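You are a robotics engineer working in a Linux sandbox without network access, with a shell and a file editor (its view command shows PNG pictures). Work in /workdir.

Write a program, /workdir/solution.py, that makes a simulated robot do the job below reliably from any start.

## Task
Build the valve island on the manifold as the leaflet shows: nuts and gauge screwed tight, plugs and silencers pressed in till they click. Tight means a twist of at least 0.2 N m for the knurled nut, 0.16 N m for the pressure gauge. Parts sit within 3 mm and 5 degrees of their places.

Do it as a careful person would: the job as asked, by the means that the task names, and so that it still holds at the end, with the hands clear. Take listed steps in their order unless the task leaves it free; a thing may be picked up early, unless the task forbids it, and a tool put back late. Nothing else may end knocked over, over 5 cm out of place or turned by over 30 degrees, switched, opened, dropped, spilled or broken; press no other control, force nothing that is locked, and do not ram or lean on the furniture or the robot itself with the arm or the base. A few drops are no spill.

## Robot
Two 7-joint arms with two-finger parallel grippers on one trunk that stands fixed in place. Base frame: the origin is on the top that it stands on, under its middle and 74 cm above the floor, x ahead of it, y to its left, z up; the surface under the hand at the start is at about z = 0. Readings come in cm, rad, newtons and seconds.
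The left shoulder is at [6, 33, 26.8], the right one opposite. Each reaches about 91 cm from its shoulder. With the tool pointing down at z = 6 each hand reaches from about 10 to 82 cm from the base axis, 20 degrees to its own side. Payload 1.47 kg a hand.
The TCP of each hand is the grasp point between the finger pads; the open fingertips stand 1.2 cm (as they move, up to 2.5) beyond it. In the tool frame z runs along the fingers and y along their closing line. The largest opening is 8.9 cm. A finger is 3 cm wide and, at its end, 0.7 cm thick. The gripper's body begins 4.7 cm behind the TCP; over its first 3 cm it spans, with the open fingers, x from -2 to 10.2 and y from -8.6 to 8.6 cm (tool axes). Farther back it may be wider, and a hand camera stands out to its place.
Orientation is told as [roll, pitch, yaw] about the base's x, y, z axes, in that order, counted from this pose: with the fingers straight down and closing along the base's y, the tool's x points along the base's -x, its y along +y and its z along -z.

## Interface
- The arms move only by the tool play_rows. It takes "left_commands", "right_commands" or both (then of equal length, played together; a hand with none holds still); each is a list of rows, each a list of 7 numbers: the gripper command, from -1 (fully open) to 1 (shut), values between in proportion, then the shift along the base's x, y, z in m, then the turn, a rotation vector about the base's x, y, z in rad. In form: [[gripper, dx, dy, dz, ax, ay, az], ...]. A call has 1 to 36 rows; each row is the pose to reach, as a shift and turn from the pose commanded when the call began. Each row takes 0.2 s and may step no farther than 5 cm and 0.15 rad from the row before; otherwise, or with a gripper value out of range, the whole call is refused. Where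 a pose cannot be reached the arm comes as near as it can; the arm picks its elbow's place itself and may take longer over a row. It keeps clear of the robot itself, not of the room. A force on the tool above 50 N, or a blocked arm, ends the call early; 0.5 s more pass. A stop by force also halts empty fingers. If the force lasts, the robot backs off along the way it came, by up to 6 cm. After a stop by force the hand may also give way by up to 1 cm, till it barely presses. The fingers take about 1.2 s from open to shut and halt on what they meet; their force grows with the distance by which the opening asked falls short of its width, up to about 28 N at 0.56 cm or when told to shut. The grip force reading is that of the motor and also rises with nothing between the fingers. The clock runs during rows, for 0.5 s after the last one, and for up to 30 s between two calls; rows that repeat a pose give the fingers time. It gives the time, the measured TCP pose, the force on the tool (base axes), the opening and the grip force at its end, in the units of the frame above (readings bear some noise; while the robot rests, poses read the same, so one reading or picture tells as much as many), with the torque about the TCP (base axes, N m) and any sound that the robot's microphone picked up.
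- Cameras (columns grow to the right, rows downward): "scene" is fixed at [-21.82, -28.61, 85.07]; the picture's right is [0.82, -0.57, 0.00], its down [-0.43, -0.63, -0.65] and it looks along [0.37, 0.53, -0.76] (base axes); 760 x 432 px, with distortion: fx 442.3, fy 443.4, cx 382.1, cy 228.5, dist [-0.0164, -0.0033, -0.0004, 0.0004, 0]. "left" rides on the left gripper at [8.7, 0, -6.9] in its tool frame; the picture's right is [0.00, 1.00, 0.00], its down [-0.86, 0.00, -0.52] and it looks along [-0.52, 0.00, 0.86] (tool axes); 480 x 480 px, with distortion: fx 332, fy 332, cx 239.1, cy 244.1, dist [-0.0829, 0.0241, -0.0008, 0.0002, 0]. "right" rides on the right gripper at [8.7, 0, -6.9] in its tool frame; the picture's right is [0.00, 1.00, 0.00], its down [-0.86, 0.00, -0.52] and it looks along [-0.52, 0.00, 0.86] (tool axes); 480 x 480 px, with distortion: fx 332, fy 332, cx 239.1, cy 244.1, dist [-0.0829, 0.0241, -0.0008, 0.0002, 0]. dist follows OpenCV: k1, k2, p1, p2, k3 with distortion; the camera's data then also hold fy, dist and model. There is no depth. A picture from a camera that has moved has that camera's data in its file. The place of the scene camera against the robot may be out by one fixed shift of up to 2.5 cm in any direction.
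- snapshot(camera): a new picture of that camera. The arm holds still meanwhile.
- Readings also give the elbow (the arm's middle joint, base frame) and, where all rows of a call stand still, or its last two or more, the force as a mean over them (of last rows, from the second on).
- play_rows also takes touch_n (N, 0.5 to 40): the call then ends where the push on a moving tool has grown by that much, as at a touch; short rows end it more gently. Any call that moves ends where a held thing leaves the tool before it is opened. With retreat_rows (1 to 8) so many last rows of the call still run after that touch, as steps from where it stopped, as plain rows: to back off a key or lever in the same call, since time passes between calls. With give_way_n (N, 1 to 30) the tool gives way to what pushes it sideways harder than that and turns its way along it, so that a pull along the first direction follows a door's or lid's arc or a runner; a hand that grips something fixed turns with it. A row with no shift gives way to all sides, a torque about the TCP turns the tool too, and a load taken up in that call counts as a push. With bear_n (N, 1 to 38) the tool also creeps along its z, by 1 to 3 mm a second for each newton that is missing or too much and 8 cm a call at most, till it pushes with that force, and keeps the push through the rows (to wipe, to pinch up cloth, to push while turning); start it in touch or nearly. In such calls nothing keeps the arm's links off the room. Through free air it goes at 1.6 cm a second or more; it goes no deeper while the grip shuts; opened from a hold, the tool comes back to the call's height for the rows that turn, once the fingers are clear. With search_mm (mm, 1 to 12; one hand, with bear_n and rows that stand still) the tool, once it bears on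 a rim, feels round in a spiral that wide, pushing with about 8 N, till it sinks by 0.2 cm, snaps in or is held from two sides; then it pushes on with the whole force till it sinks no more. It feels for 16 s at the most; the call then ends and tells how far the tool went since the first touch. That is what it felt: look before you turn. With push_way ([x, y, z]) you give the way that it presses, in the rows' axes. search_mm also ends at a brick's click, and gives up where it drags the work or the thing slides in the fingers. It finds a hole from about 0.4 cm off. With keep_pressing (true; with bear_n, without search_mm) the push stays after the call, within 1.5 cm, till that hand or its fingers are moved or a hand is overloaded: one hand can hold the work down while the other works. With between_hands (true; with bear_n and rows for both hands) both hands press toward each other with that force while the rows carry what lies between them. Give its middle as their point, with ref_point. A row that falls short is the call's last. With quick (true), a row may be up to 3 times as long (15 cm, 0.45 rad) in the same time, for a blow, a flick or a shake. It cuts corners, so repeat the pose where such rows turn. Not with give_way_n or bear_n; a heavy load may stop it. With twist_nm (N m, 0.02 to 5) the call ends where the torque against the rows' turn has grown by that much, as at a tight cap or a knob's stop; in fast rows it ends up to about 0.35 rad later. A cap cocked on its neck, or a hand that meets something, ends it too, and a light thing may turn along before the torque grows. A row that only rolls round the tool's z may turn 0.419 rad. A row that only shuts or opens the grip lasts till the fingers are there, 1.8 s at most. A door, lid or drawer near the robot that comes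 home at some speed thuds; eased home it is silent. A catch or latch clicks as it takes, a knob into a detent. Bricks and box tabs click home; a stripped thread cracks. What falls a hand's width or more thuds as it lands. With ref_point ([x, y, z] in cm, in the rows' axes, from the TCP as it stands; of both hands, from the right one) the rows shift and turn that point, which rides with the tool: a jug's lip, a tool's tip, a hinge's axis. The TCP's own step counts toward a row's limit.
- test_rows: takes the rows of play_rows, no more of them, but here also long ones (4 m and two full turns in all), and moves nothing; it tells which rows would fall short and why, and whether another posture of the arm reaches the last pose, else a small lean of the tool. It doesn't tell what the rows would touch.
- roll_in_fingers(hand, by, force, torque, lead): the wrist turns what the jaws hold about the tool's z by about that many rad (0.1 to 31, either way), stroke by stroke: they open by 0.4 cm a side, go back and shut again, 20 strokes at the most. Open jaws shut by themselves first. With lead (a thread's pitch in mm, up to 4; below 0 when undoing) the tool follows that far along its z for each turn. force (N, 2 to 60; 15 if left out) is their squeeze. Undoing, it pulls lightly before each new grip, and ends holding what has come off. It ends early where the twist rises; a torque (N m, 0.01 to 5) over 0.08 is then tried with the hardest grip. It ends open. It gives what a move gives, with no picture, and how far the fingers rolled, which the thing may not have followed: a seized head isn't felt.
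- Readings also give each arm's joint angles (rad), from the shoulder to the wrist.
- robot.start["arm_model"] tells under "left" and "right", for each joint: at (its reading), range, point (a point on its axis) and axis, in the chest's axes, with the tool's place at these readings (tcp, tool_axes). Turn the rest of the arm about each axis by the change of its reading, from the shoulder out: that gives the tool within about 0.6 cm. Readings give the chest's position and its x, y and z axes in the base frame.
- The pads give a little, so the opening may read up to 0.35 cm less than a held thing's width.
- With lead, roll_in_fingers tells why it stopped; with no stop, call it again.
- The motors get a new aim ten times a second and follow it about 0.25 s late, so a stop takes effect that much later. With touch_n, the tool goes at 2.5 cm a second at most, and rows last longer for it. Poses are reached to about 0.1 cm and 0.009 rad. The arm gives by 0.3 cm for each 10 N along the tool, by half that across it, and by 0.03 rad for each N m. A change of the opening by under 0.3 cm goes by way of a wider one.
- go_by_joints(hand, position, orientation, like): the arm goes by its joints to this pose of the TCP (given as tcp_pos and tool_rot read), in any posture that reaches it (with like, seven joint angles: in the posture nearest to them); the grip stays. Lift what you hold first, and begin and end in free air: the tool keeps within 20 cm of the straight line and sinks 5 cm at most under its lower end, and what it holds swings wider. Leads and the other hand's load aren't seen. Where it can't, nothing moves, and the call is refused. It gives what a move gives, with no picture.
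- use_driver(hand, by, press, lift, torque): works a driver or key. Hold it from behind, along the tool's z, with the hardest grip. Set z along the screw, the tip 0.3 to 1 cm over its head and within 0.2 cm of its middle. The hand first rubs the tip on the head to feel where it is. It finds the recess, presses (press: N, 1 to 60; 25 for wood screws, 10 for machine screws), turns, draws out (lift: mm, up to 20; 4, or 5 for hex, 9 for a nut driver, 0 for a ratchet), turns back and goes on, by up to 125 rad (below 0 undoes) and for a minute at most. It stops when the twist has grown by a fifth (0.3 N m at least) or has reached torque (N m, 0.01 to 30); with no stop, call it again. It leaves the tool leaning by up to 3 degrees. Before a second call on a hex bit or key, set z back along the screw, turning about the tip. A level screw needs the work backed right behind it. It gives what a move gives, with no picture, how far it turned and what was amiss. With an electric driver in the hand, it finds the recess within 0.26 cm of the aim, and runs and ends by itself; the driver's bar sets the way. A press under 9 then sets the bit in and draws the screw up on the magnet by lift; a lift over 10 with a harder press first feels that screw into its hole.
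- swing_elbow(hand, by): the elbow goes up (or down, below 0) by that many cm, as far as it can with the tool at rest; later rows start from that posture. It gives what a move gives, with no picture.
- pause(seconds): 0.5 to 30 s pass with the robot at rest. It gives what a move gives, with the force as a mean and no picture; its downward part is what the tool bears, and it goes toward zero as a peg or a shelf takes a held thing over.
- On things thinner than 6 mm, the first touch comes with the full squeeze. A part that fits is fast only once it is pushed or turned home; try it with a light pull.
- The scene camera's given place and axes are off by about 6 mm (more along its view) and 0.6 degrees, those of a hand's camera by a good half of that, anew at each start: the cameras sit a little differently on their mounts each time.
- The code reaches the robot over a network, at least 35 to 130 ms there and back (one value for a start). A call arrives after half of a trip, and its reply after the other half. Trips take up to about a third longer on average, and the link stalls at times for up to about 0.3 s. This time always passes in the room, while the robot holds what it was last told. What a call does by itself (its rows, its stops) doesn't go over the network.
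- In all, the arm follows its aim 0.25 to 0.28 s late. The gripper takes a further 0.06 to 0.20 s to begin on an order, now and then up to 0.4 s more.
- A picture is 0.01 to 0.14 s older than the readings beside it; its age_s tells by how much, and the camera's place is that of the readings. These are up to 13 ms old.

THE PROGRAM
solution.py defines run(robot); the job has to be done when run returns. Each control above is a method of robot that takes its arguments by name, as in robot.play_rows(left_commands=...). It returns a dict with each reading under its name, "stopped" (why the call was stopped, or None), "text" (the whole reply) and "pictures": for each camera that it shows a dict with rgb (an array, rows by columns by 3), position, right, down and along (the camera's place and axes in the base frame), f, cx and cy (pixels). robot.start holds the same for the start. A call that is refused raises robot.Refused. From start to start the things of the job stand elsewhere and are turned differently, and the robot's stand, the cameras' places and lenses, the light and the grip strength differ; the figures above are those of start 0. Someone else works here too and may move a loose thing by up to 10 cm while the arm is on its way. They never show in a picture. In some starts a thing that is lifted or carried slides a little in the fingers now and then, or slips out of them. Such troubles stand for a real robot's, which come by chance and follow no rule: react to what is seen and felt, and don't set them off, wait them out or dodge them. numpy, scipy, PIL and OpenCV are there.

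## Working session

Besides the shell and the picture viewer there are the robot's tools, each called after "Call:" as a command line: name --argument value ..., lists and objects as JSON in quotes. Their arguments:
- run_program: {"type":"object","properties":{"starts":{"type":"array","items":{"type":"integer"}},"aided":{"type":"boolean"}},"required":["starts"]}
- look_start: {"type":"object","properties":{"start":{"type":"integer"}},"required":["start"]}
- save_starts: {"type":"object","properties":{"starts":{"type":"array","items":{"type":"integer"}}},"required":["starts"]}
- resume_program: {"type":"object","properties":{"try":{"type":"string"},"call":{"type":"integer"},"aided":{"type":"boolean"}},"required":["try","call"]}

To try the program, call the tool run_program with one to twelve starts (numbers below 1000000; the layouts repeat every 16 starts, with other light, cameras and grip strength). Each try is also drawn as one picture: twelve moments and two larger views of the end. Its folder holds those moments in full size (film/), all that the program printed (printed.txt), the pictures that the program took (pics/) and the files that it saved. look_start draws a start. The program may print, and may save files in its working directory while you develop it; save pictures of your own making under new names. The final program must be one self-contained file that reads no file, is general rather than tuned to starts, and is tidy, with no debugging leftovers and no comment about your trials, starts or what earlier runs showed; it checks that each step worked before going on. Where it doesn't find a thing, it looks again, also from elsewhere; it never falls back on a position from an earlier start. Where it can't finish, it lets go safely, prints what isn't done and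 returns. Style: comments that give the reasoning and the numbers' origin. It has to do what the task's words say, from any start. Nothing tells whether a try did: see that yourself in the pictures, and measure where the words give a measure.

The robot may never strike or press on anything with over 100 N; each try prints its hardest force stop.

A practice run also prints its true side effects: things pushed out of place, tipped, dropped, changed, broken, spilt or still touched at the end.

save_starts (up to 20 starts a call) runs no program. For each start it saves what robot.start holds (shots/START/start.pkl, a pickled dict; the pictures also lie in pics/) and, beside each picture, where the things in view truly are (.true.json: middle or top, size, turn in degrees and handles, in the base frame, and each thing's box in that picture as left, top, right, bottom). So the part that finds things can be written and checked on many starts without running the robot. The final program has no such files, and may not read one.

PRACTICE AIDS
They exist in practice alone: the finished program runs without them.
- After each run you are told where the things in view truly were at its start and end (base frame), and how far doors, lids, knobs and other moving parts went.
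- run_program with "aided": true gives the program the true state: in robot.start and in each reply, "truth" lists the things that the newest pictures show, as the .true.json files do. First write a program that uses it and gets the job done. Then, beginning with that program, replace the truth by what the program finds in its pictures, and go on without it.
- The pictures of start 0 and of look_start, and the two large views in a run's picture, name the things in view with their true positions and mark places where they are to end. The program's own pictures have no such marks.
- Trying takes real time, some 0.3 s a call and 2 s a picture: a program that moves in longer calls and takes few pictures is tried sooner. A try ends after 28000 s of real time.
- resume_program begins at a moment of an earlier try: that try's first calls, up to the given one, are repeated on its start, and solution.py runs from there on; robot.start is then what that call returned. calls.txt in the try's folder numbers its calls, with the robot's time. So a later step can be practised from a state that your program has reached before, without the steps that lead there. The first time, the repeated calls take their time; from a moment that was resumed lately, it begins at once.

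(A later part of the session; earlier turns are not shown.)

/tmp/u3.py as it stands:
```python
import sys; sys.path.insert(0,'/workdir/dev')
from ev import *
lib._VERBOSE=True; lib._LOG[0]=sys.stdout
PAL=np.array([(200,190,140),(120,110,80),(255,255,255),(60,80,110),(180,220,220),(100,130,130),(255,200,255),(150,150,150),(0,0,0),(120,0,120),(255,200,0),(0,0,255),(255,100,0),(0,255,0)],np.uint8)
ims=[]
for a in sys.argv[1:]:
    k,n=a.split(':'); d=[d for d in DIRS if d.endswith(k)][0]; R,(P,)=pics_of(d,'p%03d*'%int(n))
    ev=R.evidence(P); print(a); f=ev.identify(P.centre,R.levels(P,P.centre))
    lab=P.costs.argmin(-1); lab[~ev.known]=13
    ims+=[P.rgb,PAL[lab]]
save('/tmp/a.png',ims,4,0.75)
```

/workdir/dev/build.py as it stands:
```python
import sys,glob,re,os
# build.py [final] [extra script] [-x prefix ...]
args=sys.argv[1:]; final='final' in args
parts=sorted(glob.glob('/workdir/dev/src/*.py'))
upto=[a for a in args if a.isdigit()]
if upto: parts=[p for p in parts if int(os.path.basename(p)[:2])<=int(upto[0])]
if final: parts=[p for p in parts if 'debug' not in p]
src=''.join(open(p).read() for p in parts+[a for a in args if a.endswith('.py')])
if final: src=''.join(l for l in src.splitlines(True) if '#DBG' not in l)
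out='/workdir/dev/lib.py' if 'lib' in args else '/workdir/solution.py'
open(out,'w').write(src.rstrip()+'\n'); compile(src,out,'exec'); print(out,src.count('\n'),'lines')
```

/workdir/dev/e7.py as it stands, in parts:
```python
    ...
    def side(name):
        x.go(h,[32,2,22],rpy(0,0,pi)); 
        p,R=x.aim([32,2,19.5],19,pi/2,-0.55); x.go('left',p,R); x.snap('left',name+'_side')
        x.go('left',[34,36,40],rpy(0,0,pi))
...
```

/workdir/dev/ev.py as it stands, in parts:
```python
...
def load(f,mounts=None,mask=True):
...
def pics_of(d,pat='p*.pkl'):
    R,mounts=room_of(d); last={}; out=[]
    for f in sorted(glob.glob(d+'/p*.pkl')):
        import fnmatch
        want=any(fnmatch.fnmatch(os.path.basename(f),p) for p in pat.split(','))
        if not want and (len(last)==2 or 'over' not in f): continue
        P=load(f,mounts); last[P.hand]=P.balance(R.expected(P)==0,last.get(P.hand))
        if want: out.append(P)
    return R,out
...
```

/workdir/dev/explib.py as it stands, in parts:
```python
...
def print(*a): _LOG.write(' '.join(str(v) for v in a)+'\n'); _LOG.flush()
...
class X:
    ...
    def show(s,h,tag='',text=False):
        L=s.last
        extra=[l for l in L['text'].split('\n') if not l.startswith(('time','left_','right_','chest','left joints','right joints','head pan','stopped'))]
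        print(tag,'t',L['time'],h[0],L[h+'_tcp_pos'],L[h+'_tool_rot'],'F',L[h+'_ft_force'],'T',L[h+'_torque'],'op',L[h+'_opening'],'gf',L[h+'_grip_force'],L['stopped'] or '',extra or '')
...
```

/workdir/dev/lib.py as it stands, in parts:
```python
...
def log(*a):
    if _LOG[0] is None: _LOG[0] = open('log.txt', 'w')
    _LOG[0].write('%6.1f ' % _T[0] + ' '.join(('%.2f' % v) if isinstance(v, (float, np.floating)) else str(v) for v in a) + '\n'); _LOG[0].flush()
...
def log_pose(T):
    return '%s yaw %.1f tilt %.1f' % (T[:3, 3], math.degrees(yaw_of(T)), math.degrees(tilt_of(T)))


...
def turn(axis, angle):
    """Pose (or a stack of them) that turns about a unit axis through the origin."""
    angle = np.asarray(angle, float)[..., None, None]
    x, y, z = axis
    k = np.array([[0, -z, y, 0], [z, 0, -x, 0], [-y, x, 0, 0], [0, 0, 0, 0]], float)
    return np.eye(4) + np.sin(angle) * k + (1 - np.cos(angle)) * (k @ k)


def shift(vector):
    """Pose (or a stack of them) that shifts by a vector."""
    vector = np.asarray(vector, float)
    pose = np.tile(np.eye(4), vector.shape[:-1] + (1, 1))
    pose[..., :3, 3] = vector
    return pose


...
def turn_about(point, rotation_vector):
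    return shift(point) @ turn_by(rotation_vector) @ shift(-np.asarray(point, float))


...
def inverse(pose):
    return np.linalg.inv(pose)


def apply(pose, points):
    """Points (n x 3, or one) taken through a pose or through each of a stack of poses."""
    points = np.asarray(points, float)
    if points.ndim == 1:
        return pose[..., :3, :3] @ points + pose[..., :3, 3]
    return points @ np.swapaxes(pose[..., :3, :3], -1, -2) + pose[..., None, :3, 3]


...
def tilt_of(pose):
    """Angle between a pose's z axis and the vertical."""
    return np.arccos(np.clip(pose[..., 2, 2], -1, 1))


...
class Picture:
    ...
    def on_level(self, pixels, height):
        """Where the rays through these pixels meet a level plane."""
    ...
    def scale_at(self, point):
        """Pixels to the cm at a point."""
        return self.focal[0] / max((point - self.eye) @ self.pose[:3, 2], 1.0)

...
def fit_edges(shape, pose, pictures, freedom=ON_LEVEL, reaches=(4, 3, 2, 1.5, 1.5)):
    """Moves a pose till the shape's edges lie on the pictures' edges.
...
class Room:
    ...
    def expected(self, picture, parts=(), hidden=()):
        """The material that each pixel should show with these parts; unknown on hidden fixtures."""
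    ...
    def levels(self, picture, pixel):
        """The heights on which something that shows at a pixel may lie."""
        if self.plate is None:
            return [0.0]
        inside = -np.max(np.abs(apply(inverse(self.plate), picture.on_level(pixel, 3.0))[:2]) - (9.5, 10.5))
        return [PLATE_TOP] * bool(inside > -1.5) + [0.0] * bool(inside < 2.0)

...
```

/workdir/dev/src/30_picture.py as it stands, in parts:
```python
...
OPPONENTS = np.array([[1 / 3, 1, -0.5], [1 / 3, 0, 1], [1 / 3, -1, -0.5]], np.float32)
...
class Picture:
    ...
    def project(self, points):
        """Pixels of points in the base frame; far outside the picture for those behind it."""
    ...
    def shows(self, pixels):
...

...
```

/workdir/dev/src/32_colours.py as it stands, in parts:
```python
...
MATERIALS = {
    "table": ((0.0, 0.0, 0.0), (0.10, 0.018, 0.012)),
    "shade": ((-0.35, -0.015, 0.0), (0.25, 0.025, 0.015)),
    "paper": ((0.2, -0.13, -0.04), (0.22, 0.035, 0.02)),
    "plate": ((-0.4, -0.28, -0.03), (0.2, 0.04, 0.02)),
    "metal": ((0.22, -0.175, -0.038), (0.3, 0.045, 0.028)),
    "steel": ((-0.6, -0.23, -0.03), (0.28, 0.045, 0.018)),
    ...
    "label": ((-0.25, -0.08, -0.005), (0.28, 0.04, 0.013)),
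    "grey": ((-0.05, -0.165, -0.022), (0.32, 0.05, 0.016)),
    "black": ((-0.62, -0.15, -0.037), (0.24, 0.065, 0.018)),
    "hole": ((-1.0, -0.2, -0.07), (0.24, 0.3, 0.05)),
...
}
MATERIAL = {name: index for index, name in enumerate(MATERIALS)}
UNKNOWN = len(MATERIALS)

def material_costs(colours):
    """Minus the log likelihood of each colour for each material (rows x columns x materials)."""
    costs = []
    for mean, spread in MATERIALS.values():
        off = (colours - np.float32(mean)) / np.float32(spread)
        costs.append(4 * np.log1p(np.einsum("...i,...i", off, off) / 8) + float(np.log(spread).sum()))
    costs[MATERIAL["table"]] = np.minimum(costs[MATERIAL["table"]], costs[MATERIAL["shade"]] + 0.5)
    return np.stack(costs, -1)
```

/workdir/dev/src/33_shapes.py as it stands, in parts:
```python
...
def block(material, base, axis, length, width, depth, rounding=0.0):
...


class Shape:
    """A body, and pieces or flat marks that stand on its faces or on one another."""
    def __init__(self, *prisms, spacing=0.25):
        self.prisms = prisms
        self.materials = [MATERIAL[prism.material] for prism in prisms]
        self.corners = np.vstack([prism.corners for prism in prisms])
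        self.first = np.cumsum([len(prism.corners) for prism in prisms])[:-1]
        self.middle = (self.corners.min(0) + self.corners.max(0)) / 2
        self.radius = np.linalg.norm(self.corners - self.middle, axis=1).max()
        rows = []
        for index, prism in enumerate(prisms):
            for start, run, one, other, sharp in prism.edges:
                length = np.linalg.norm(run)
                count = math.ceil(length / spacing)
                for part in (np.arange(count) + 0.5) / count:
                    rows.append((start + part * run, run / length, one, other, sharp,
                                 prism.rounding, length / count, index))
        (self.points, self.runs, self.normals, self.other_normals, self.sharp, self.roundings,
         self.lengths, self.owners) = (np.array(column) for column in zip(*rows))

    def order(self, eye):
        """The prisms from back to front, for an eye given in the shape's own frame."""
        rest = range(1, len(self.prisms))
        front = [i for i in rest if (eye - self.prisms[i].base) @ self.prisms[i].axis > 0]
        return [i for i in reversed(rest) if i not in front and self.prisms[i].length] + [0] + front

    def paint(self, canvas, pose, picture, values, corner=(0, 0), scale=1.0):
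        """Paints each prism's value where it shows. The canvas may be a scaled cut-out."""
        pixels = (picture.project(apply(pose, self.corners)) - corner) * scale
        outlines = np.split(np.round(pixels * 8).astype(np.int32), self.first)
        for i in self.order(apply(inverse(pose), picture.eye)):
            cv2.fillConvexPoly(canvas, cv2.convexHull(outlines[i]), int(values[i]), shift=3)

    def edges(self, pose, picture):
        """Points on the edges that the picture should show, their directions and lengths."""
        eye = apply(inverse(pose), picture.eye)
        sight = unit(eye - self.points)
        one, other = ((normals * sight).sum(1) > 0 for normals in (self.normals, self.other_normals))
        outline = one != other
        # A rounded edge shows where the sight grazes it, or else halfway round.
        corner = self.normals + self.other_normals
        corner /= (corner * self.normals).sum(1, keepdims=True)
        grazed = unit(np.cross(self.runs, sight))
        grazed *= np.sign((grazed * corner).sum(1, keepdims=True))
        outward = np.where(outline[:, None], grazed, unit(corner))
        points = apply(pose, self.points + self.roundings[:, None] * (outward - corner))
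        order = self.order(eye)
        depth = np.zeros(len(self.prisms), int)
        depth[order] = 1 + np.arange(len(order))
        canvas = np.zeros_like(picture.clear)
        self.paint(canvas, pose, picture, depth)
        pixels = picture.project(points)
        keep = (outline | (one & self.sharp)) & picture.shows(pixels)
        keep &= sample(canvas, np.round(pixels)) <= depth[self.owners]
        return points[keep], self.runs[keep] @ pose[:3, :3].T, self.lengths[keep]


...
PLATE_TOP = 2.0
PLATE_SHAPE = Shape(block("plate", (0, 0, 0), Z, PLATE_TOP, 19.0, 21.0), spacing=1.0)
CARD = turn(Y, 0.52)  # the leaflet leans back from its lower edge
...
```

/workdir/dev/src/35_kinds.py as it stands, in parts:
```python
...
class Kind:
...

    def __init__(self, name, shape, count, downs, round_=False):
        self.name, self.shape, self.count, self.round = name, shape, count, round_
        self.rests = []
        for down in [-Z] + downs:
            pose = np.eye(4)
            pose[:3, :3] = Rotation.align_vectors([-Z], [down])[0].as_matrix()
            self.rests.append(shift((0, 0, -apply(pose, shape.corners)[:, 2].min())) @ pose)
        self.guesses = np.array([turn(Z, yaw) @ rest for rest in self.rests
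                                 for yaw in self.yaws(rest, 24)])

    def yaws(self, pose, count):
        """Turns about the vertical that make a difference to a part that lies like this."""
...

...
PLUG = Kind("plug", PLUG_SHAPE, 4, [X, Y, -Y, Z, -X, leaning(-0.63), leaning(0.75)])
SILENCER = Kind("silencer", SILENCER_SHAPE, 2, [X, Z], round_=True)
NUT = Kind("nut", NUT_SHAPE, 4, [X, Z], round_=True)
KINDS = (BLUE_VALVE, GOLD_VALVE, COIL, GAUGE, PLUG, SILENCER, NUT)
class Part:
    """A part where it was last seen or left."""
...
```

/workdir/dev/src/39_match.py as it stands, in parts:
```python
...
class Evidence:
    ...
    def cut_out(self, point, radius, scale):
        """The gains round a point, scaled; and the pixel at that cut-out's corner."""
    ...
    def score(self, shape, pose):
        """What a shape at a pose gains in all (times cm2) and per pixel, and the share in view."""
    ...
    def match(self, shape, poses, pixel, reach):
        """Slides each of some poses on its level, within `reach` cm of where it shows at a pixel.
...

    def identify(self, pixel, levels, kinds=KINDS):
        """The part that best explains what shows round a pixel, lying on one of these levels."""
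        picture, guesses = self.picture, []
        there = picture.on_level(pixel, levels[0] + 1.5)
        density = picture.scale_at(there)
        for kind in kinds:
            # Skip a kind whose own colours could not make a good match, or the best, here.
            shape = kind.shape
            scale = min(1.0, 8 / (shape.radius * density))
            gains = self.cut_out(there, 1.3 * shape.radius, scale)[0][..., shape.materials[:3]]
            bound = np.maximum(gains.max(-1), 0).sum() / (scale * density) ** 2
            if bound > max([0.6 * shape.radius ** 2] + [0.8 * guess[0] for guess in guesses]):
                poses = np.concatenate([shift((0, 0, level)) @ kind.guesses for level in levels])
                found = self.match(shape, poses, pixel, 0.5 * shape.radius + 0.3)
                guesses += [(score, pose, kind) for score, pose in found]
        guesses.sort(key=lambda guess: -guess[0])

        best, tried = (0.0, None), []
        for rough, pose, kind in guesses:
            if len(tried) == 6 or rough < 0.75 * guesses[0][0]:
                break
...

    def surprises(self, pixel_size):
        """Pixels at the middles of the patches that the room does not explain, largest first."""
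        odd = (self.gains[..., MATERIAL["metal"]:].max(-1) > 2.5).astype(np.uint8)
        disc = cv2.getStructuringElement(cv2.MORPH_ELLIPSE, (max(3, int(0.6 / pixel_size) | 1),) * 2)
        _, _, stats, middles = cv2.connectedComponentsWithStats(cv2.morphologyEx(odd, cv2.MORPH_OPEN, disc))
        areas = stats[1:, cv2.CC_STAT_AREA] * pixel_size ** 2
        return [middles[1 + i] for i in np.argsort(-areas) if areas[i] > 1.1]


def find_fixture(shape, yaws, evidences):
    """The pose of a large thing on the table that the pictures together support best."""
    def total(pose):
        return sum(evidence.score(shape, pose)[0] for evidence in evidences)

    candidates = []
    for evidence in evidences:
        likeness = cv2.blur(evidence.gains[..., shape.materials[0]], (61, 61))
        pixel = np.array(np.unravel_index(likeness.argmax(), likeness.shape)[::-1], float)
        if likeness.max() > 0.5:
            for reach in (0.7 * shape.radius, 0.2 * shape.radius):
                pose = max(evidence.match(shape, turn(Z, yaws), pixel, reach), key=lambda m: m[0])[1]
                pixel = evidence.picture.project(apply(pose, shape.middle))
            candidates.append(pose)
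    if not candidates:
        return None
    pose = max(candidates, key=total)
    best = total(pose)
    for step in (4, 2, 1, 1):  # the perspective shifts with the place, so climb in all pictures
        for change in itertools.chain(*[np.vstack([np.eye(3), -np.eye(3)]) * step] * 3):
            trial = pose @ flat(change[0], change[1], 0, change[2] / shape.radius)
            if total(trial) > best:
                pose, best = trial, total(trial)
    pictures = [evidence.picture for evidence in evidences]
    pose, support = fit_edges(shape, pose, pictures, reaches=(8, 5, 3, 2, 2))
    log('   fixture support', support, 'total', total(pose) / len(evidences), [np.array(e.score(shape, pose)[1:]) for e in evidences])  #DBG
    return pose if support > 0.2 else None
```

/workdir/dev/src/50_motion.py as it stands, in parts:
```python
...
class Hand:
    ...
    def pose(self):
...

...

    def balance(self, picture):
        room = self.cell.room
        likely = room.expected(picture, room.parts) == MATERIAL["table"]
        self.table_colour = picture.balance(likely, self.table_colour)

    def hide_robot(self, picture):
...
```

```bash
cd /workdir && sed -i 's/^PAL=.*$/PAL=np.array([(200,190,140),(120,110,80),(255,255,255),(60,80,110),(180,220,220),(100,130,130),(255,200,255),(200,100,100),(150,150,150),(0,0,0),(120,0,120),(255,200,0),(160,120,0),(0,0,255),(0,0,140),(255,100,0),(0,255,0)],np.uint8)/; s/lab\[~ev.known\]=13/lab[~ev.known]=UNKNOWN/' /tmp/u3.py; rm -f /tmp/a.png; python /tmp/u3.py 28:22 28:26 29:26 30:16 41:11 37:14 | cut -c1-170
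```

```text
28:22
28:26
29:26
30:16
41:11
   0.0       guess gauge [ 10.66 -52.67   2.1 ] yaw 0.9 tilt 90.0 rough 6.06 total 5.59 mean 2.68 share 0.17 sup 0.18 merit -2.16
37:14
   0.0       guess plug [ 44.98 -18.68   3.17] yaw 49.5 tilt 180.0 rough 19.55 total 20.56 mean 2.06 share 1.00 sup 0.24 merit 16.81
   0.0       guess plug [ 43.75 -20.25   1.2 ] yaw 51.9 tilt 90.0 rough 18.70 total 19.10 mean 1.91 share 1.00 sup 0.26 merit 16.41
   0.0       guess plug [ 44.88 -21.28   2.27] yaw -119.8 tilt 90.0 rough 18.25 total 19.35 mean 1.83 share 1.00 sup 0.29 merit 18.73
   0.0       guess plug [ 43.8 -20.1   1.1] yaw -45.3 tilt 90.0 rough 18.09 total 21.39 mean 2.14 share 1.00 sup 0.25 merit 18.96
   0.0       guess plug [ 43.39 -17.17   1.1 ] yaw 47.4 tilt 90.0 rough 17.77 total 20.61 mean 2.02 share 1.00 sup 0.18 merit 14.91
   0.0       guess plug [ 45.61 -19.56   0.28] yaw 152.2 tilt 36.1 rough 17.48 total 17.83 mean 1.94 share 1.00 sup 0.27 merit 16.22
```

View /tmp/a.png

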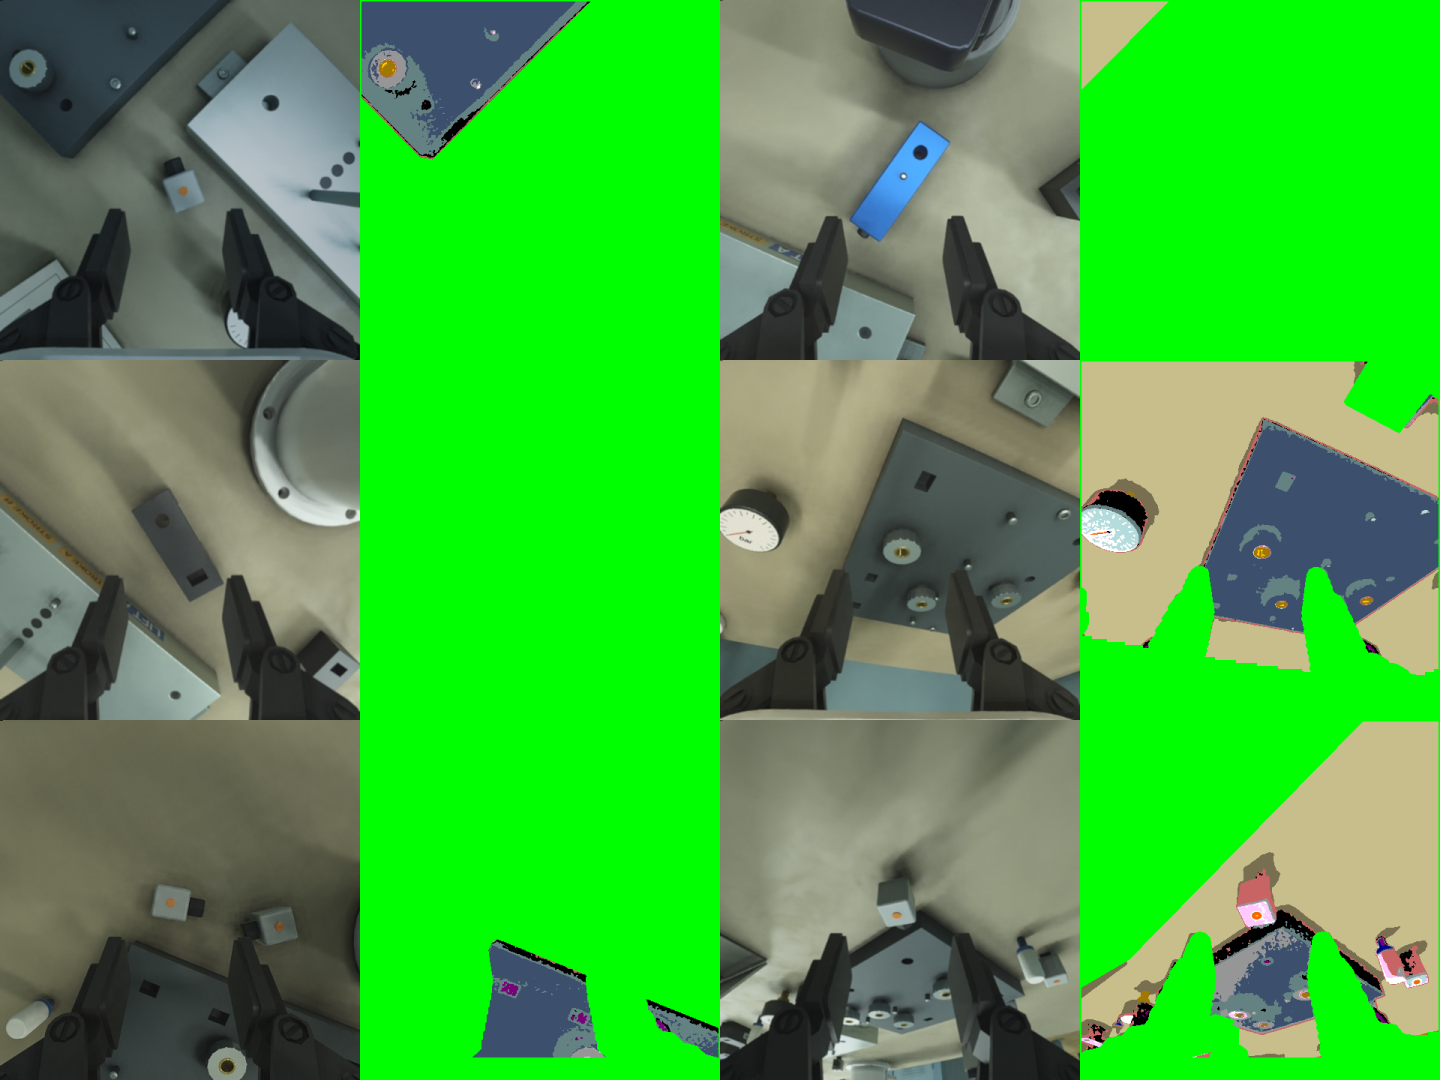

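```bash
cd /workdir && cat > /tmp/v1.py <<'EOF'
import pickle,numpy as np
res=pickle.load(open('/tmp/cols.pkl','rb'))
for name,i in (('plug',0),('silencer',0),('coil',0),('gauge',0),('nut',0),('nut',1)):
    c=np.vstack([r[3] for r in res if r[0]==name and r[1]==i and r[2]]); c=c[np.argsort(c[:,0])]
    print(name,i,' | '.join('L%.2f Y%.3f±%.3f G%.3f±%.3f'%(p[:,0].mean(),p[:,1].mean(),p[:,1].std(),p[:,2].mean(),p[:,2].std()) for p in np.array_split(c,4)))
EOF
python /tmp/v1.py
```

```text
plug 0 L-0.53 Y-0.139±0.052 G-0.008±0.014 | L-0.10 Y-0.169±0.055 G-0.016±0.011 | L0.14 Y-0.194±0.036 G-0.028±0.008 | L0.31 Y-0.196±0.028 G-0.034±0.010
silencer 0 L-0.23 Y-0.131±0.052 G0.004±0.015 | L0.08 Y-0.130±0.036 G-0.013±0.013 | L0.31 Y-0.140±0.021 G-0.032±0.010 | L0.52 Y-0.139±0.014 G-0.043±0.011
coil 0 L-0.89 Y-0.124±0.068 G-0.040±0.015 | L-0.63 Y-0.189±0.063 G-0.045±0.012 | L-0.50 Y-0.192±0.050 G-0.046±0.013 | L-0.28 Y-0.184±0.039 G-0.041±0.014
gauge 0 L-0.83 Y-0.112±0.047 G-0.037±0.015 | L-0.73 Y-0.106±0.049 G-0.038±0.015 | L-0.67 Y-0.090±0.047 G-0.038±0.016 | L-0.51 Y-0.081±0.052 G-0.030±0.021
nut 0 L-0.98 Y-0.218±0.043 G-0.040±0.018 | L-0.77 Y-0.248±0.033 G-0.029±0.016 | L-0.63 Y-0.253±0.027 G-0.027±0.014 | L-0.36 Y-0.226±0.035 G-0.029±0.016
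nut 1 L-0.09 Y-0.250±0.063 G-0.005±0.011 | L0.09 Y-0.201±0.028 G-0.016±0.010 | L0.31 Y-0.170±0.032 G-0.040±0.024 | L0.62 Y-0.112±0.050 G-0.071±0.017
```

```bash
cd /workdir && python - <<'EOF'
p='dev/src/32_colours.py'; s=open(p).read()
s=s.replace('"grey": ((-0.05, -0.165, -0.022), (0.32, 0.05, 0.016))','"grey": ((-0.08, -0.16, -0.02), (0.33, 0.055, 0.017))')
s=s.replace('"metal": ((0.22, -0.175, -0.038), (0.3, 0.045, 0.028))','"metal": ((0.22, -0.185, -0.033), (0.3, 0.06, 0.028))')
s=s.replace('    "shade": ((-0.35, -0.015, 0.0), (0.25, 0.025, 0.015)),\n','')
old=s[s.index("def material_costs"):]
new='''def colour_cost(colours, mean, spread):
    """Minus the log likelihood of each colour, with long tails."""
    off = (colours - np.float32(mean)) / np.float32(spread)
    return 4 * np.log1p(np.einsum("...i,...i", off, off) / 8) + float(np.log(spread).sum())


def ground_cost(colours):
    """The same for an even surface that the colours are relative to, in light or in shade."""
    return np.minimum(colour_cost(colours, *MATERIALS["table"]), colour_cost(colours, *SHADE) + 0.5)


def local_colour(colours, likely, usual):
    """How the colour of a broad surface drifts over the picture, from where it likely shows."""
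    small, likely = colours[2::4, 2::4], likely[2::4, 2::4]
    nearby = np.broadcast_to(usual, small.shape)
    for spread in ((0.6, 0.04, 0.04), (0.3, 0.03, 0.03)):
        weight = likely * np.exp(-0.5 * (((small - nearby) / spread) ** 2).sum(-1))
        total = cv2.GaussianBlur(np.dstack([weight[..., None] * (small - usual), weight]), (0, 0), 6)
        nearby = usual + total[..., :3] / (total[..., 3:] + 0.01)
    return cv2.resize(nearby.astype(np.float32), colours.shape[1::-1])


'''
s=s.replace(old,new).replace("MATERIAL = {name","SHADE = ((-0.35, -0.015, 0.0), (0.25, 0.025, 0.015))\nMATERIAL = {name"); open(p,'w').write(s)

p='dev/src/30_picture.py'; s=open(p).read()
old=s[s.index("    def balance("):]
new='''    def balance(self, expected, last):
        """Takes all colours relative to the table's nearby, which rids them of the camera's
        cast and exposure and of broad shadows, and rates them as each material.

        `expected` tells what each pixel should show. Returns the table's colour; where too
        little of it shows, that is the `last` one of this camera.
        """
        colours = cv2.GaussianBlur(self.tones, (0, 0), 0.7) @ OPPONENTS
        on_table, on_plate = ((expected == MATERIAL[name]) & (self.clear > 0) for name in ("table", "plate"))
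        table = last
        if on_table.mean() > 0.04 or last is None:
            # The table is the yellowest of the broad surfaces: close in on it from that side.
            chosen = colours[on_table if on_table.any() else ~on_table][::16]
            table = chosen[np.argsort(chosen[:, 1])[int(0.7 * len(chosen))]]
            for _ in range(4):
                table = np.median(chosen[np.abs(chosen - table)[:, 1] < 0.07], 0)
        self.colours = colours - local_colour(colours, on_table, table)
        self.costs = np.dstack([colour_cost(self.colours, *stats) for stats in MATERIALS.values()])
        self.costs[..., MATERIAL["table"]] = ground_cost(self.colours)
        if on_plate.sum() > 400:  # a nut is often only a little lighter than the plate next to it
            plate = local_colour(colours, on_plate, np.median(colours[on_plate], 0))
            self.costs[..., MATERIAL["plate"]] = ground_cost(colours - plate)
        return table


'''
s=s.replace(old,new); open(p,'w').write(s)

p='dev/src/50_motion.py'; s=open(p).read()
s=s.replace('''        likely = room.expected(picture, room.parts) == MATERIAL["table"]
        self.table_colour = picture.balance(likely, self.table_colour)
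''','''        self.table_colour = picture.balance(room.expected(picture, room.parts), self.table_colour)
'''); open(p,'w').write(s)
p='dev/ev.py'; s=open(p).read(); s=s.replace("R.expected(P)==0,","R.expected(P),"); open(p,'w').write(s)

p='dev/src/33_shapes.py'; s=open(p).read()
s=s.replace('''        self.first = np.cumsum([len(prism.corners) for prism in prisms])[:-1]
''','')
s=s.replace('''         self.lengths, self.owners) = (np.array(column) for column in zip(*rows))
''','''         self.lengths, self.owners) = (np.array(column) for column in zip(*rows))
        # A large thing may reach behind the camera, so its outline needs points all along.
        outlines = [np.vstack([prism.corners, self.points[(self.owners == index) & (self.radius > 10)]])
                    for index, prism in enumerate(prisms)]
        self.outlines, self.first = np.vstack(outlines), np.cumsum([0] + [len(o) for o in outlines])
''')
old=s[s.index("        pixels = (picture.project(apply(pose, self.corners)) - corner) * scale"):s.index("    def edges(self")]
new='''        points = apply(pose, self.outlines)
        ahead = (points - picture.eye) @ picture.pose[:3, 2] > 0.5
        pixels = np.round((picture.project(points) - corner) * scale * 8).astype(np.int32)
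        for i in self.order(apply(inverse(pose), picture.eye)):
            own = slice(*self.first[i:i + 2])
            if ahead[own].any():
                cv2.fillConvexPoly(canvas, cv2.convexHull(pixels[own][ahead[own]]), int(values[i]), shift=3)

'''
s=s.replace(old,new)
s=s.replace('''PLATE_SHAPE = Shape(block("plate", (0, 0, 0), Z, PLATE_TOP, 19.0, 21.0), spacing=1.0)''','''PLATE_SHAPE = Shape(block("black", (0, 0, 0), Z, PLATE_TOP, 19.0, 21.0),
                    block("plate", (0, 0, PLATE_TOP), Z, 0, 19.0, 21.0), spacing=1.0)''')
s=s.replace('''        self.corners = np.vstack([prism.corners for prism in prisms])
''','''        self.corners = np.vstack([prism.corners for prism in prisms])
        # About the most that each material can show of itself, in cm2.
        self.areas = np.bincount(self.materials, [np.sort(np.ptp(prism.corners, axis=0))[1:].prod()
                                                  * (1.4 if prism.length else 0.8) for prism in prisms], UNKNOWN)
''')
open(p,'w').write(s)

p='dev/src/39_match.py'; s=open(p).read()
s=s.replace('''            gains = self.cut_out(there, 1.3 * shape.radius, scale)[0][..., shape.materials[:3]]
            bound = np.maximum(gains.max(-1), 0).sum() / (scale * density) ** 2
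            if bound > max([0.6 * shape.radius ** 2] + [0.8 * guess[0] for guess in guesses]):
''','''            gains = np.maximum(self.cut_out(there, 1.3 * shape.radius, scale)[0], 0) / (scale * density) ** 2
            bound = min(gains[..., shape.materials].max(-1).sum(),
                        np.minimum(gains.sum((0, 1)), 4 * shape.areas).sum())
            if bound > max([0.6 * shape.radius ** 2] + [0.8 * guess[0] for guess in guesses]):
''')
s=s.replace("evidence.gains[..., shape.materials[0]], (61","evidence.gains[..., shape.materials[-1]], (61")
open(p,'w').write(s)
EOF
python dev/build.py lib; sed -i 's/(120,110,80),//' /tmp/u3.py; export OMP_NUM_THREADS=1 OPENBLAS_NUM_THREADS=1; time python /tmp/u2.py
```

```text
/workdir/dev/lib.py 1530 lines
28:30_coil BAD coil as coil e[-0.    0.08 -0.03] dyaw -0 tilt 180/0 [1.75 1.   0.87]
28:32_valve BAD gold valve as gold valve e[-0.34  0.05 -0.09] dyaw 5 tilt 174/0 [3.36 1.   0.54]
28:33_valve BAD blue valve as blue valve e[-0.28 -0.01 -0.09] dyaw 3 tilt 174/0 [2.85 1.   0.47]
32:23_other2 MISS silencer [28.8, 26.0, 2.3] [0.36 1.   0.2 ]
37:37_valve BAD blue valve as blue valve e[-0.68 -0.16 -0.52] dyaw -180 tilt 90/0 [3.22 1.   0.48]
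38:25_coil BAD coil as coil e[-0.06  0.08 -0.02] dyaw 0 tilt 180/0 [2.72 1.   0.84]
plug 71 mean [1.55 2.43 3.06] share 0.72 sup [0.41 0.54 0.7 ]
nut 60 mean [0.39 1.52 2.41] share 1.0 sup [0.58 0.66 0.77]
silencer 41 mean [1.31 2.07 3.23] share 0.52 sup [0.41 0.57 0.68]
gauge 27 mean [0.97 2.07 2.87] share 0.43 sup [0.28 0.53 0.78]
blue valve 37 mean [2.16 2.34 3.31] share 0.8 sup [0.45 0.48 0.84]
gold valve 41 mean [0.36 2.09 3.48] share 0.41 sup [0.2  0.4  0.74]
coil 64 mean [1.75 2.7  3.31] share 0.43 sup [0.65 0.82 0.91]
time 0.2845017817285326
real	1m25.815s
user	2m30.310s
sys	0m2.314s
```

```bash
cd /workdir; rm -f /tmp/a.png; python /tmp/u3.py 28:30 28:32 28:33 32:23 37:37 38:25 | cut -c14-150
```

```text
guess coil [33.7  10.48  2.75] yaw 145.7 tilt 180.0 rough 37.55 total 48.81 mean 1.75 share 1.00 sup 0.87 merit 105.81
guess plug [35.99  9.03  2.27] yaw -35.0 tilt 90.0 rough 37.33 total 33.52 mean 3.47 share 1.00 sup 0.21 merit 28.60
guess coil [33.69 10.49  2.75] yaw -34.3 tilt 180.0 rough 36.87 total 47.84 mean 1.71 share 1.00 sup 0.71 merit 89.19
guess plug [32.44 11.38  0.26] yaw -21.3 tilt 43.0 rough 36.46 total 35.77 mean 3.50 share 1.00 sup 0.15 merit 26.50
guess plug [33.84 10.62  0.  ] yaw -34.7 tilt 0.0 rough 35.76 total 35.96 mean 3.57 share 1.00 sup 0.27 merit 36.13
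guess plug [34.37 10.26  0.  ] yaw 145.7 tilt 0.0 rough 35.46 total 33.52 mean 3.37 share 1.00 sup 0.23 merit 31.00

guess gold valve [23.61 18.43  1.28] yaw 103.2 tilt 90.0 rough 100.54 total 115.58 mean 3.31 share 1.00 sup 0.25 merit 111.53
guess gold valve [26.51 19.1   1.28] yaw 103.2 tilt 90.0 rough 99.97 total 111.06 mean 3.25 share 1.00 sup 0.24 merit 105.50
guess gold valve [24.65 18.69  3.43] yaw 101.6 tilt 173.6 rough 99.72 total 113.27 mean 3.36 share 1.00 sup 0.54 merit 132.42
guess gold valve [26.57 18.84  1.28] yaw -89.5 tilt 90.0 rough 96.49 total 109.04 mean 3.16 share 1.00 sup 0.24 merit 103.91
guess gold valve [23.71 18.56  1.28] yaw -80.2 tilt 90.0 rough 96.19 total 120.03 mean 3.40 share 1.00 sup 0.31 merit 121.12
guess gold valve [24.66 19.06  3.43] yaw -86.6 tilt 173.6 rough 95.30 total 107.74 mean 3.15 share 1.00 sup 0.41 merit 116.68

guess blue valve [39.99 26.98  1.28] yaw 103.7 tilt 90.0 rough 88.46 total 100.83 mean 2.86 share 1.00 sup 0.20 merit 92.50
guess blue valve [43.01 27.53  1.28] yaw 102.3 tilt 90.0 rough 87.89 total 99.19 mean 2.87 share 1.00 sup 0.25 merit 94.92
guess blue valve [41.11 27.03  3.43] yaw 102.4 tilt 173.6 rough 86.34 total 96.81 mean 2.85 share 1.00 sup 0.47 merit 109.88
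guess blue valve [42.86 27.43  1.28] yaw -86.4 tilt 90.0 rough 85.63 total 96.67 mean 2.89 share 1.00 sup 0.24 merit 91.65
guess blue valve [40.14 27.15  1.28] yaw -84.6 tilt 90.0 rough 84.65 total 104.18 mean 3.02 share 1.00 sup 0.27 merit 101.64
guess blue valve [41.   27.34  3.43] yaw -85.8 tilt 173.6 rough 83.51 total 94.39 mean 2.85 share 1.00 sup 0.45 merit 108.22

guess gold valve [33.47 25.32  1.28] yaw 59.7 tilt 90.0 rough 48.00 total 23.53 mean 0.81 share 1.00 sup 0.10 merit 10.51
guess gold valve [30.83 27.26  1.28] yaw 47.6 tilt 90.0 rough 41.03 total 10.64 mean 0.37 share 1.00 sup 0.14 merit -4.20
guess gold valve [33.58 25.72  1.28] yaw -91.1 tilt 90.0 rough 39.10 total 27.03 mean 0.86 share 1.00 sup 0.06 merit 2.09
guess gold valve [32.01 26.21  3.43] yaw 46.7 tilt 173.6 rough 36.86 total 9.64 mean 0.36 share 1.00 sup 0.20 merit 0.97

guess blue valve [29.24 69.38  1.28] yaw -116.6 tilt 90.0 rough 101.37 total 115.41 mean 3.21 share 1.00 sup 0.47 merit 129.68
guess blue valve [29.24 69.38  1.28] yaw 63.2 tilt 90.0 rough 100.51 total 115.27 mean 3.22 share 1.00 sup 0.48 merit 130.26
guess blue valve [26.58 70.72  1.28] yaw 63.2 tilt 90.0 rough 100.18 total 109.82 mean 3.17 share 1.00 sup 0.45 merit 122.65
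guess blue valve [26.58 70.72  1.28] yaw -116.6 tilt 90.0 rough 99.72 total 109.92 mean 3.15 share 1.00 sup 0.44 merit 122.89
guess blue valve [28.79 69.94  3.43] yaw -108.7 tilt 173.6 rough 95.76 total 96.96 mean 2.72 share 1.00 sup 0.51 merit 113.78
guess blue valve [28.59 69.71  3.43] yaw 56.6 tilt 173.6 rough 92.29 total 97.64 mean 2.79 share 1.00 sup 0.42 merit 107.53

guess coil [41.54  2.68  2.75] yaw -95.7 tilt 180.0 rough 68.78 total 80.08 mean 2.72 share 1.00 sup 0.84 merit 133.78
guess coil [41.75  2.65  2.75] yaw 88.3 tilt 180.0 rough 67.90 total 71.33 mean 2.44 share 1.00 sup 0.38 merit 79.28
guess coil [41.76  2.66  0.  ] yaw -91.3 tilt 0.0 rough 66.53 total 69.48 mean 2.38 share 1.00 sup 0.42 merit 86.43
guess coil [41.75  2.65  0.  ] yaw 88.3 tilt 0.0 rough 63.60 total 68.75 mean 2.35 share 1.00 sup 0.35 merit 78.48
guess coil [43.16  2.59  1.4 ] yaw 88.4 tilt 90.0 rough 54.19 total 59.42 mean 2.04 share 1.00 sup 0.37 merit 66.36
guess coil [40.41  2.67  1.4 ] yaw 88.5 tilt 90.0 rough 52.68 total 58.34 mean 2.00 share 1.00 sup 0.36 merit 64.68
```

View /tmp/a.png

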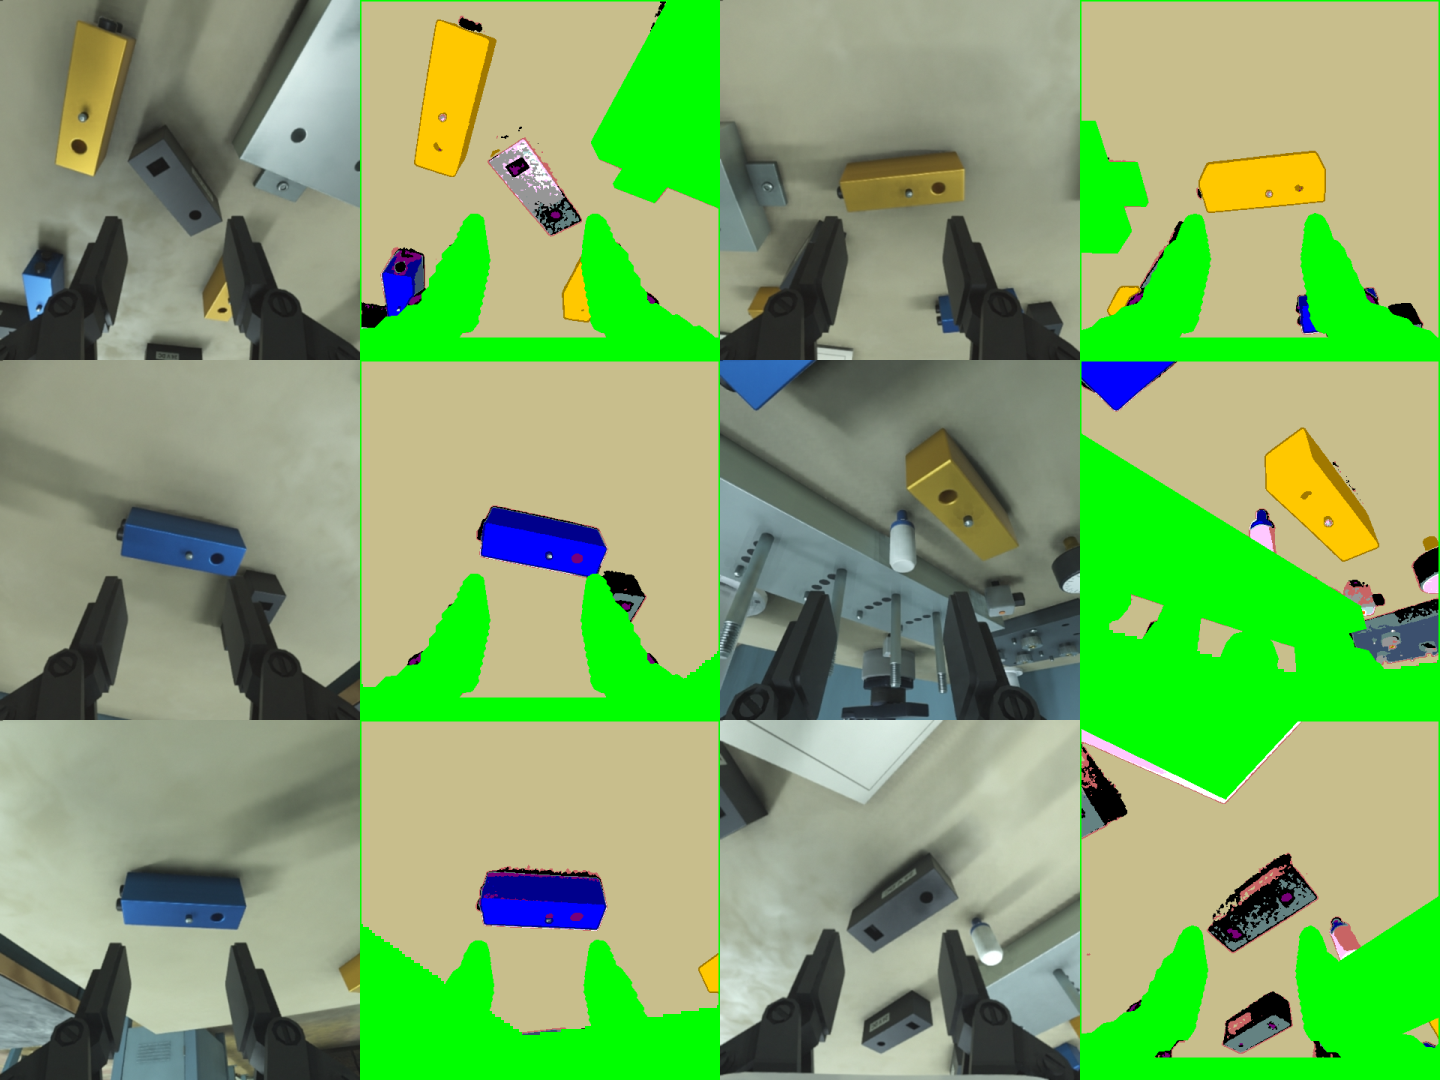

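```bash
cd /workdir && python - <<'EOF'
p='dev/src/39_match.py'; s=open(p).read()
old=s[s.index("    def identify("):s.index("    def surprises(")]
new='''    def guesses(self, pixel, levels, kinds):
        """Rough (score, kind, pose) of the parts that may show round a pixel, the best first."""
        there = self.picture.on_level(pixel, levels[0] + 1.5)
        density, found = self.picture.scale_at(there), []
        for kind in kinds:
            # Skip a kind whose own colours could not make a good match, or the best, here.
            shape = kind.shape
            scale = min(1.0, 8 / (shape.radius * density))
            gains = np.maximum(self.cut_out(there, 1.3 * shape.radius, scale)[0], 0) / (scale * density) ** 2
            bound = min(gains[..., shape.materials].max(-1).sum(),
                        np.minimum(gains.sum((0, 1)), 4 * shape.areas).sum())
            if bound < max([0.6 * shape.radius ** 2] + [0.7 * guess[0] for guess in found]):
                continue
            for level, poses in itertools.product(levels, kind.guesses):
                matches = self.match(shape, shift((0, 0, level)) @ poses, pixel, 0.5 * shape.radius + 0.3)
                scores = np.array([score for score, _ in matches])
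                peaks = np.flatnonzero((scores >= np.roll(scores, 1)) & (scores >= np.roll(scores, -1)))
                # Parts are mostly upright, so those guesses go to the front.
                favour = 1.25 if poses is kind.guesses[0] else 1.0
                found += [(favour * scores[i], kind, matches[i][1])
                          for i in peaks[np.argsort(-scores[peaks])[:3]]]
        return sorted(found, key=lambda guess: -guess[0])

    def judge(self, kind, pose):
        """Fits a guess to the edges. Returns its merit and the part, or (0, None) for a bad one."""
        picture, shape = self.picture, kind.shape
        middle = apply(pose, shape.middle)
        density = picture.scale_at(middle)
        if shape.radius > 3:  # the ends of a long part are too far off for the edges to catch
            poses = np.array([turn_about(middle, yaw * Z) @ pose for yaw in (-0.1, -0.05, 0, 0.05, 0.1)])
            pose = max(self.match(shape, poses, picture.project(middle), 0.6), key=lambda m: m[0])[1]
        reach = max(2.0, 0.3 * density)
        pose, support = fit_edges(shape, pose, [picture], reaches=(reach, 0.7 * reach, 2, 1.5, 1.5))
        total, mean, share = self.score(shape, pose)
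        # Holes and labels, which tell one end from the other, count by their edges. Being
        # upright settles the near ties of coarse pictures.
        merit = total + 2 * shape.edges(pose, picture)[2].sum() * (support - 0.3)
        merit *= 1 + (tilt_of(pose) < 0.01) / density
        log('      guess', kind.name, log_pose(pose), 'total', total, 'mean', mean, 'share', share, 'sup', support, 'merit', merit) if _VERBOSE else None  #DBG
        if share < 0.5 or support < 0.3 or mean * support < 0.6 * kind.contrast:
            return 0.0, None
        part = Part(kind, pose, density * share ** 3)
        part.quality = (mean, share, support)  #DBG
        return merit, part

    def identify(self, pixel, levels, kinds=KINDS, expected=None):
        """The part that best explains what shows round a pixel, lying on one of these levels."""
        guesses = self.guesses(pixel, levels, kinds)
        tries = [(kind, pose) for score, kind, pose in guesses[:10] if score > 0.6 * guesses[0][0]]
        if expected is not None:
            tries.append((expected.kind, expected.pose))
        return max([(0.0, None)] + [self.judge(*guess) for guess in tries], key=lambda found: found[0])[1]

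'''
s=s.replace(old,new); open(p,'w').write(s)
p='dev/src/35_kinds.py'; s=open(p).read()
s=s.replace('''        self.guesses = np.array([turn(Z, yaw) @ rest for rest in self.rests
                                 for yaw in self.yaws(rest, 24)])
''','''        self.guesses = [turn(Z, self.yaws(rest, 24)) @ rest for rest in self.rests]
''')
s=s.replace("round_=False):\n        self.name, self.shape, self.count, self.round = name, shape, count, round_\n","round_=False, contrast=1.0):\n        self.name, self.shape, self.count, self.round = name, shape, count, round_\n        self.contrast = contrast  # how well its colours stand out, as against the other kinds'\n")
s=s.replace("[X, Z], round_=True)\nKINDS","[X, Z], round_=True, contrast=0.3)\nKINDS")
open(p,'w').write(s)
p='dev/src/32_colours.py'; s=open(p).read()
s=s.replace('"black": ((-0.62, -0.15, -0.037), (0.24, 0.065, 0.018))','"black": ((-0.58, -0.15, -0.037), (0.28, 0.065, 0.018))'); open(p,'w').write(s)
EOF
python dev/build.py lib; export OMP_NUM_THREADS=1 OPENBLAS_NUM_THREADS=1; time python /tmp/u2.py
```

```text
/workdir/dev/lib.py 1545 lines
32:23_other2 NONE white silencer 0
34:24_coil BAD coil as gauge e[1.39 1.02 0.28] dyaw -89 tilt 53/0 [3.62 0.75 0.49]
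38:16_plug2 NONE grey plug 90
39:29_valve NONE gold stroke valve 0
41:23_valve BAD blue valve as blue valve e[-0.51  0.14 -0.1 ] dyaw 180 tilt 0/0 [3.15 1.   0.74]
plug 70 mean [1.51 2.52 3.06] share 0.72 sup [0.46 0.56 0.7 ]
nut 60 mean [0.4  1.51 2.41] share 1.0 sup [0.56 0.66 0.77]
silencer 41 mean [1.31 2.06 3.24] share 0.52 sup [0.4  0.56 0.68]
gauge 27 mean [1.42 2.24 2.86] share 0.64 sup [0.44 0.56 0.78]
blue valve 39 mean [2.66 2.82 3.31] share 0.7 sup [0.53 0.7  0.9 ]
gold valve 40 mean [1.57 2.83 3.53] share 0.51 sup [0.4  0.57 0.84]
coil 63 mean [1.89 2.72 3.26] share 1.0 sup [0.74 0.83 0.92]
time 0.38459593918588425
real	1m43.727s
user	3m2.824s
sys	0m2.172s
```

```bash
cd /workdir && rm -f /tmp/a.png; python /tmp/u3.py 38:16 39:29 41:23 34:24 | cut -c14-150 | awk 'NR<60' | grep -v "merit -" | head -40
```

```text
guess plug [ 43.49 -42.05  -0.  ] yaw 115.2 tilt 0.0 total 12.35 mean 1.36 share 1.00 sup 0.24 merit 9.15
guess plug [ 40.71 -41.68   1.1 ] yaw 101.3 tilt 90.0 total 18.54 mean 1.83 share 1.00 sup 0.19 merit 11.16
guess plug [ 43.94 -40.26   1.1 ] yaw 128.5 tilt 90.0 total 16.71 mean 1.77 share 1.00 sup 0.19 merit 9.57
guess plug [ 44.54 -41.07   1.1 ] yaw 94.7 tilt 90.0 total 16.59 mean 1.63 share 1.00 sup 0.24 merit 12.45
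guess plug [ 43.02 -43.25   1.1 ] yaw 7.0 tilt 90.0 total 16.56 mean 1.59 share 1.00 sup 0.30 merit 16.41
guess plug [ 43.69 -42.86   0.28] yaw -57.5 tilt 36.1 total 16.32 mean 1.98 share 1.00 sup 0.21 merit 12.65
guess plug [ 42.57 -43.17   1.1 ] yaw 177.6 tilt 90.0 total 14.64 mean 1.43 share 1.00 sup 0.27 merit 12.87
guess plug [ 42.09 -41.08   3.17] yaw 122.7 tilt 180.0 total 16.52 mean 1.95 share 1.00 sup 0.16 merit 5.84
guess plug [ 42.49 -40.74   0.28] yaw 118.6 tilt 36.1 total 13.63 mean 1.45 share 1.00 sup 0.18 merit 6.25
guess plug [ 44.37 -44.03   2.27] yaw -61.8 tilt 90.0 total 12.59 mean 1.40 share 1.00 sup 0.15 merit 3.76

guess gold valve [ 8.4   7.74 -0.  ] yaw -148.2 tilt 0.0 total 37.80 mean 3.69 share 0.41 sup 0.98 merit 63.12
guess gold valve [7.8  9.15 1.28] yaw -143.8 tilt 90.0 total 39.30 mean 3.50 share 0.42 sup 0.43 merit 43.43
guess gold valve [9.48 6.64 1.28] yaw 31.8 tilt 90.0 total 37.12 mean 3.32 share 0.41 sup 0.55 merit 45.83
guess gold valve [7.8  9.14 1.28] yaw 36.2 tilt 90.0 total 38.26 mean 3.48 share 0.41 sup 0.39 merit 41.32
guess gold valve [9.56 6.74 1.28] yaw -143.7 tilt 90.0 total 39.65 mean 3.47 share 0.43 sup 0.42 merit 43.19
guess gold valve [8.56 7.59 3.43] yaw -145.1 tilt 173.6 total 37.71 mean 3.76 share 0.40 sup 0.81 merit 53.74
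guess gold valve [ 8.4   7.74 -0.  ] yaw 31.8 tilt 0.0 total 30.43 mean 3.05 share 0.40 sup 0.72 merit 50.43
guess gold valve [7.9  7.17 3.43] yaw 31.5 tilt 173.6 total 30.98 mean 3.11 share 0.38 sup 0.57 merit 40.19

guess blue valve [33.25 13.44 -0.  ] yaw 156.8 tilt 0.0 total 80.33 mean 3.28 share 1.00 sup 0.60 merit 112.27
guess blue valve [33.71 14.82  1.28] yaw 153.9 tilt 90.0 total 76.82 mean 2.73 share 1.00 sup 0.25 merit 72.49
guess blue valve [32.39 12.17  1.28] yaw 153.6 tilt 90.0 total 76.53 mean 2.71 share 1.00 sup 0.24 merit 71.60
guess blue valve [33.   13.55 -0.  ] yaw -23.2 tilt 0.0 total 78.12 mean 3.15 share 1.00 sup 0.74 merit 116.61
guess blue valve [33.59 13.33  3.43] yaw 156.1 tilt 173.6 total 78.54 mean 3.03 share 1.00 sup 0.50 merit 94.58
guess blue valve [32.32 12.39  1.28] yaw -23.2 tilt 90.0 total 77.82 mean 2.73 share 1.00 sup 0.43 merit 86.09
guess blue valve [33.37 14.83  1.28] yaw -23.3 tilt 90.0 total 76.99 mean 2.70 share 1.00 sup 0.47 merit 87.98
guess blue valve [33.31 13.38  3.43] yaw -23.9 tilt 173.6 total 71.89 mean 2.82 share 1.00 sup 0.52 merit 86.63

guess coil [11.67 -5.44 -0.  ] yaw 30.0 tilt 0.0 total 41.86 mean 3.82 share 0.43 sup 0.93 merit 65.94
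guess coil [11.66 -5.44 -0.  ] yaw -149.9 tilt 0.0 total 39.95 mean 3.65 share 0.43 sup 0.71 merit 57.64
guess coil [11.66 -5.44  2.75] yaw -149.9 tilt 180.0 total 41.97 mean 3.84 share 0.43 sup 0.92 merit 58.87
guess coil [11.67 -5.44  2.75] yaw 30.0 tilt 180.0 total 41.86 mean 3.82 share 0.43 sup 0.93 merit 62.55
guess coil [10.95 -4.25  1.4 ] yaw -149.9 tilt 90.0 total 39.71 mean 3.67 share 0.43 sup 0.74 merit 53.26
guess coil [12.33 -6.63  1.4 ] yaw -149.9 tilt 90.0 total 39.69 mean 3.66 share 0.43 sup 0.71 merit 52.85
guess coil [12.07 -2.76  0.  ] yaw -46.3 tilt 0.0 total 26.20 mean 3.32 share 0.37 sup 0.27 merit 26.46
guess gauge [10.89 -1.93  2.1 ] yaw -47.8 tilt 90.0 total 31.18 mean 3.71 share 0.63 sup 0.25 merit 29.74
guess gauge [12.29 -3.06  0.51] yaw -58.8 tilt 52.7 total 31.09 mean 3.62 share 0.75 sup 0.49 merit 40.77
guess gauge [15.31 -5.31  2.1 ] yaw 152.2 tilt 90.0 total 30.21 mean 3.28 share 0.68 sup 0.18 merit 25.36
```

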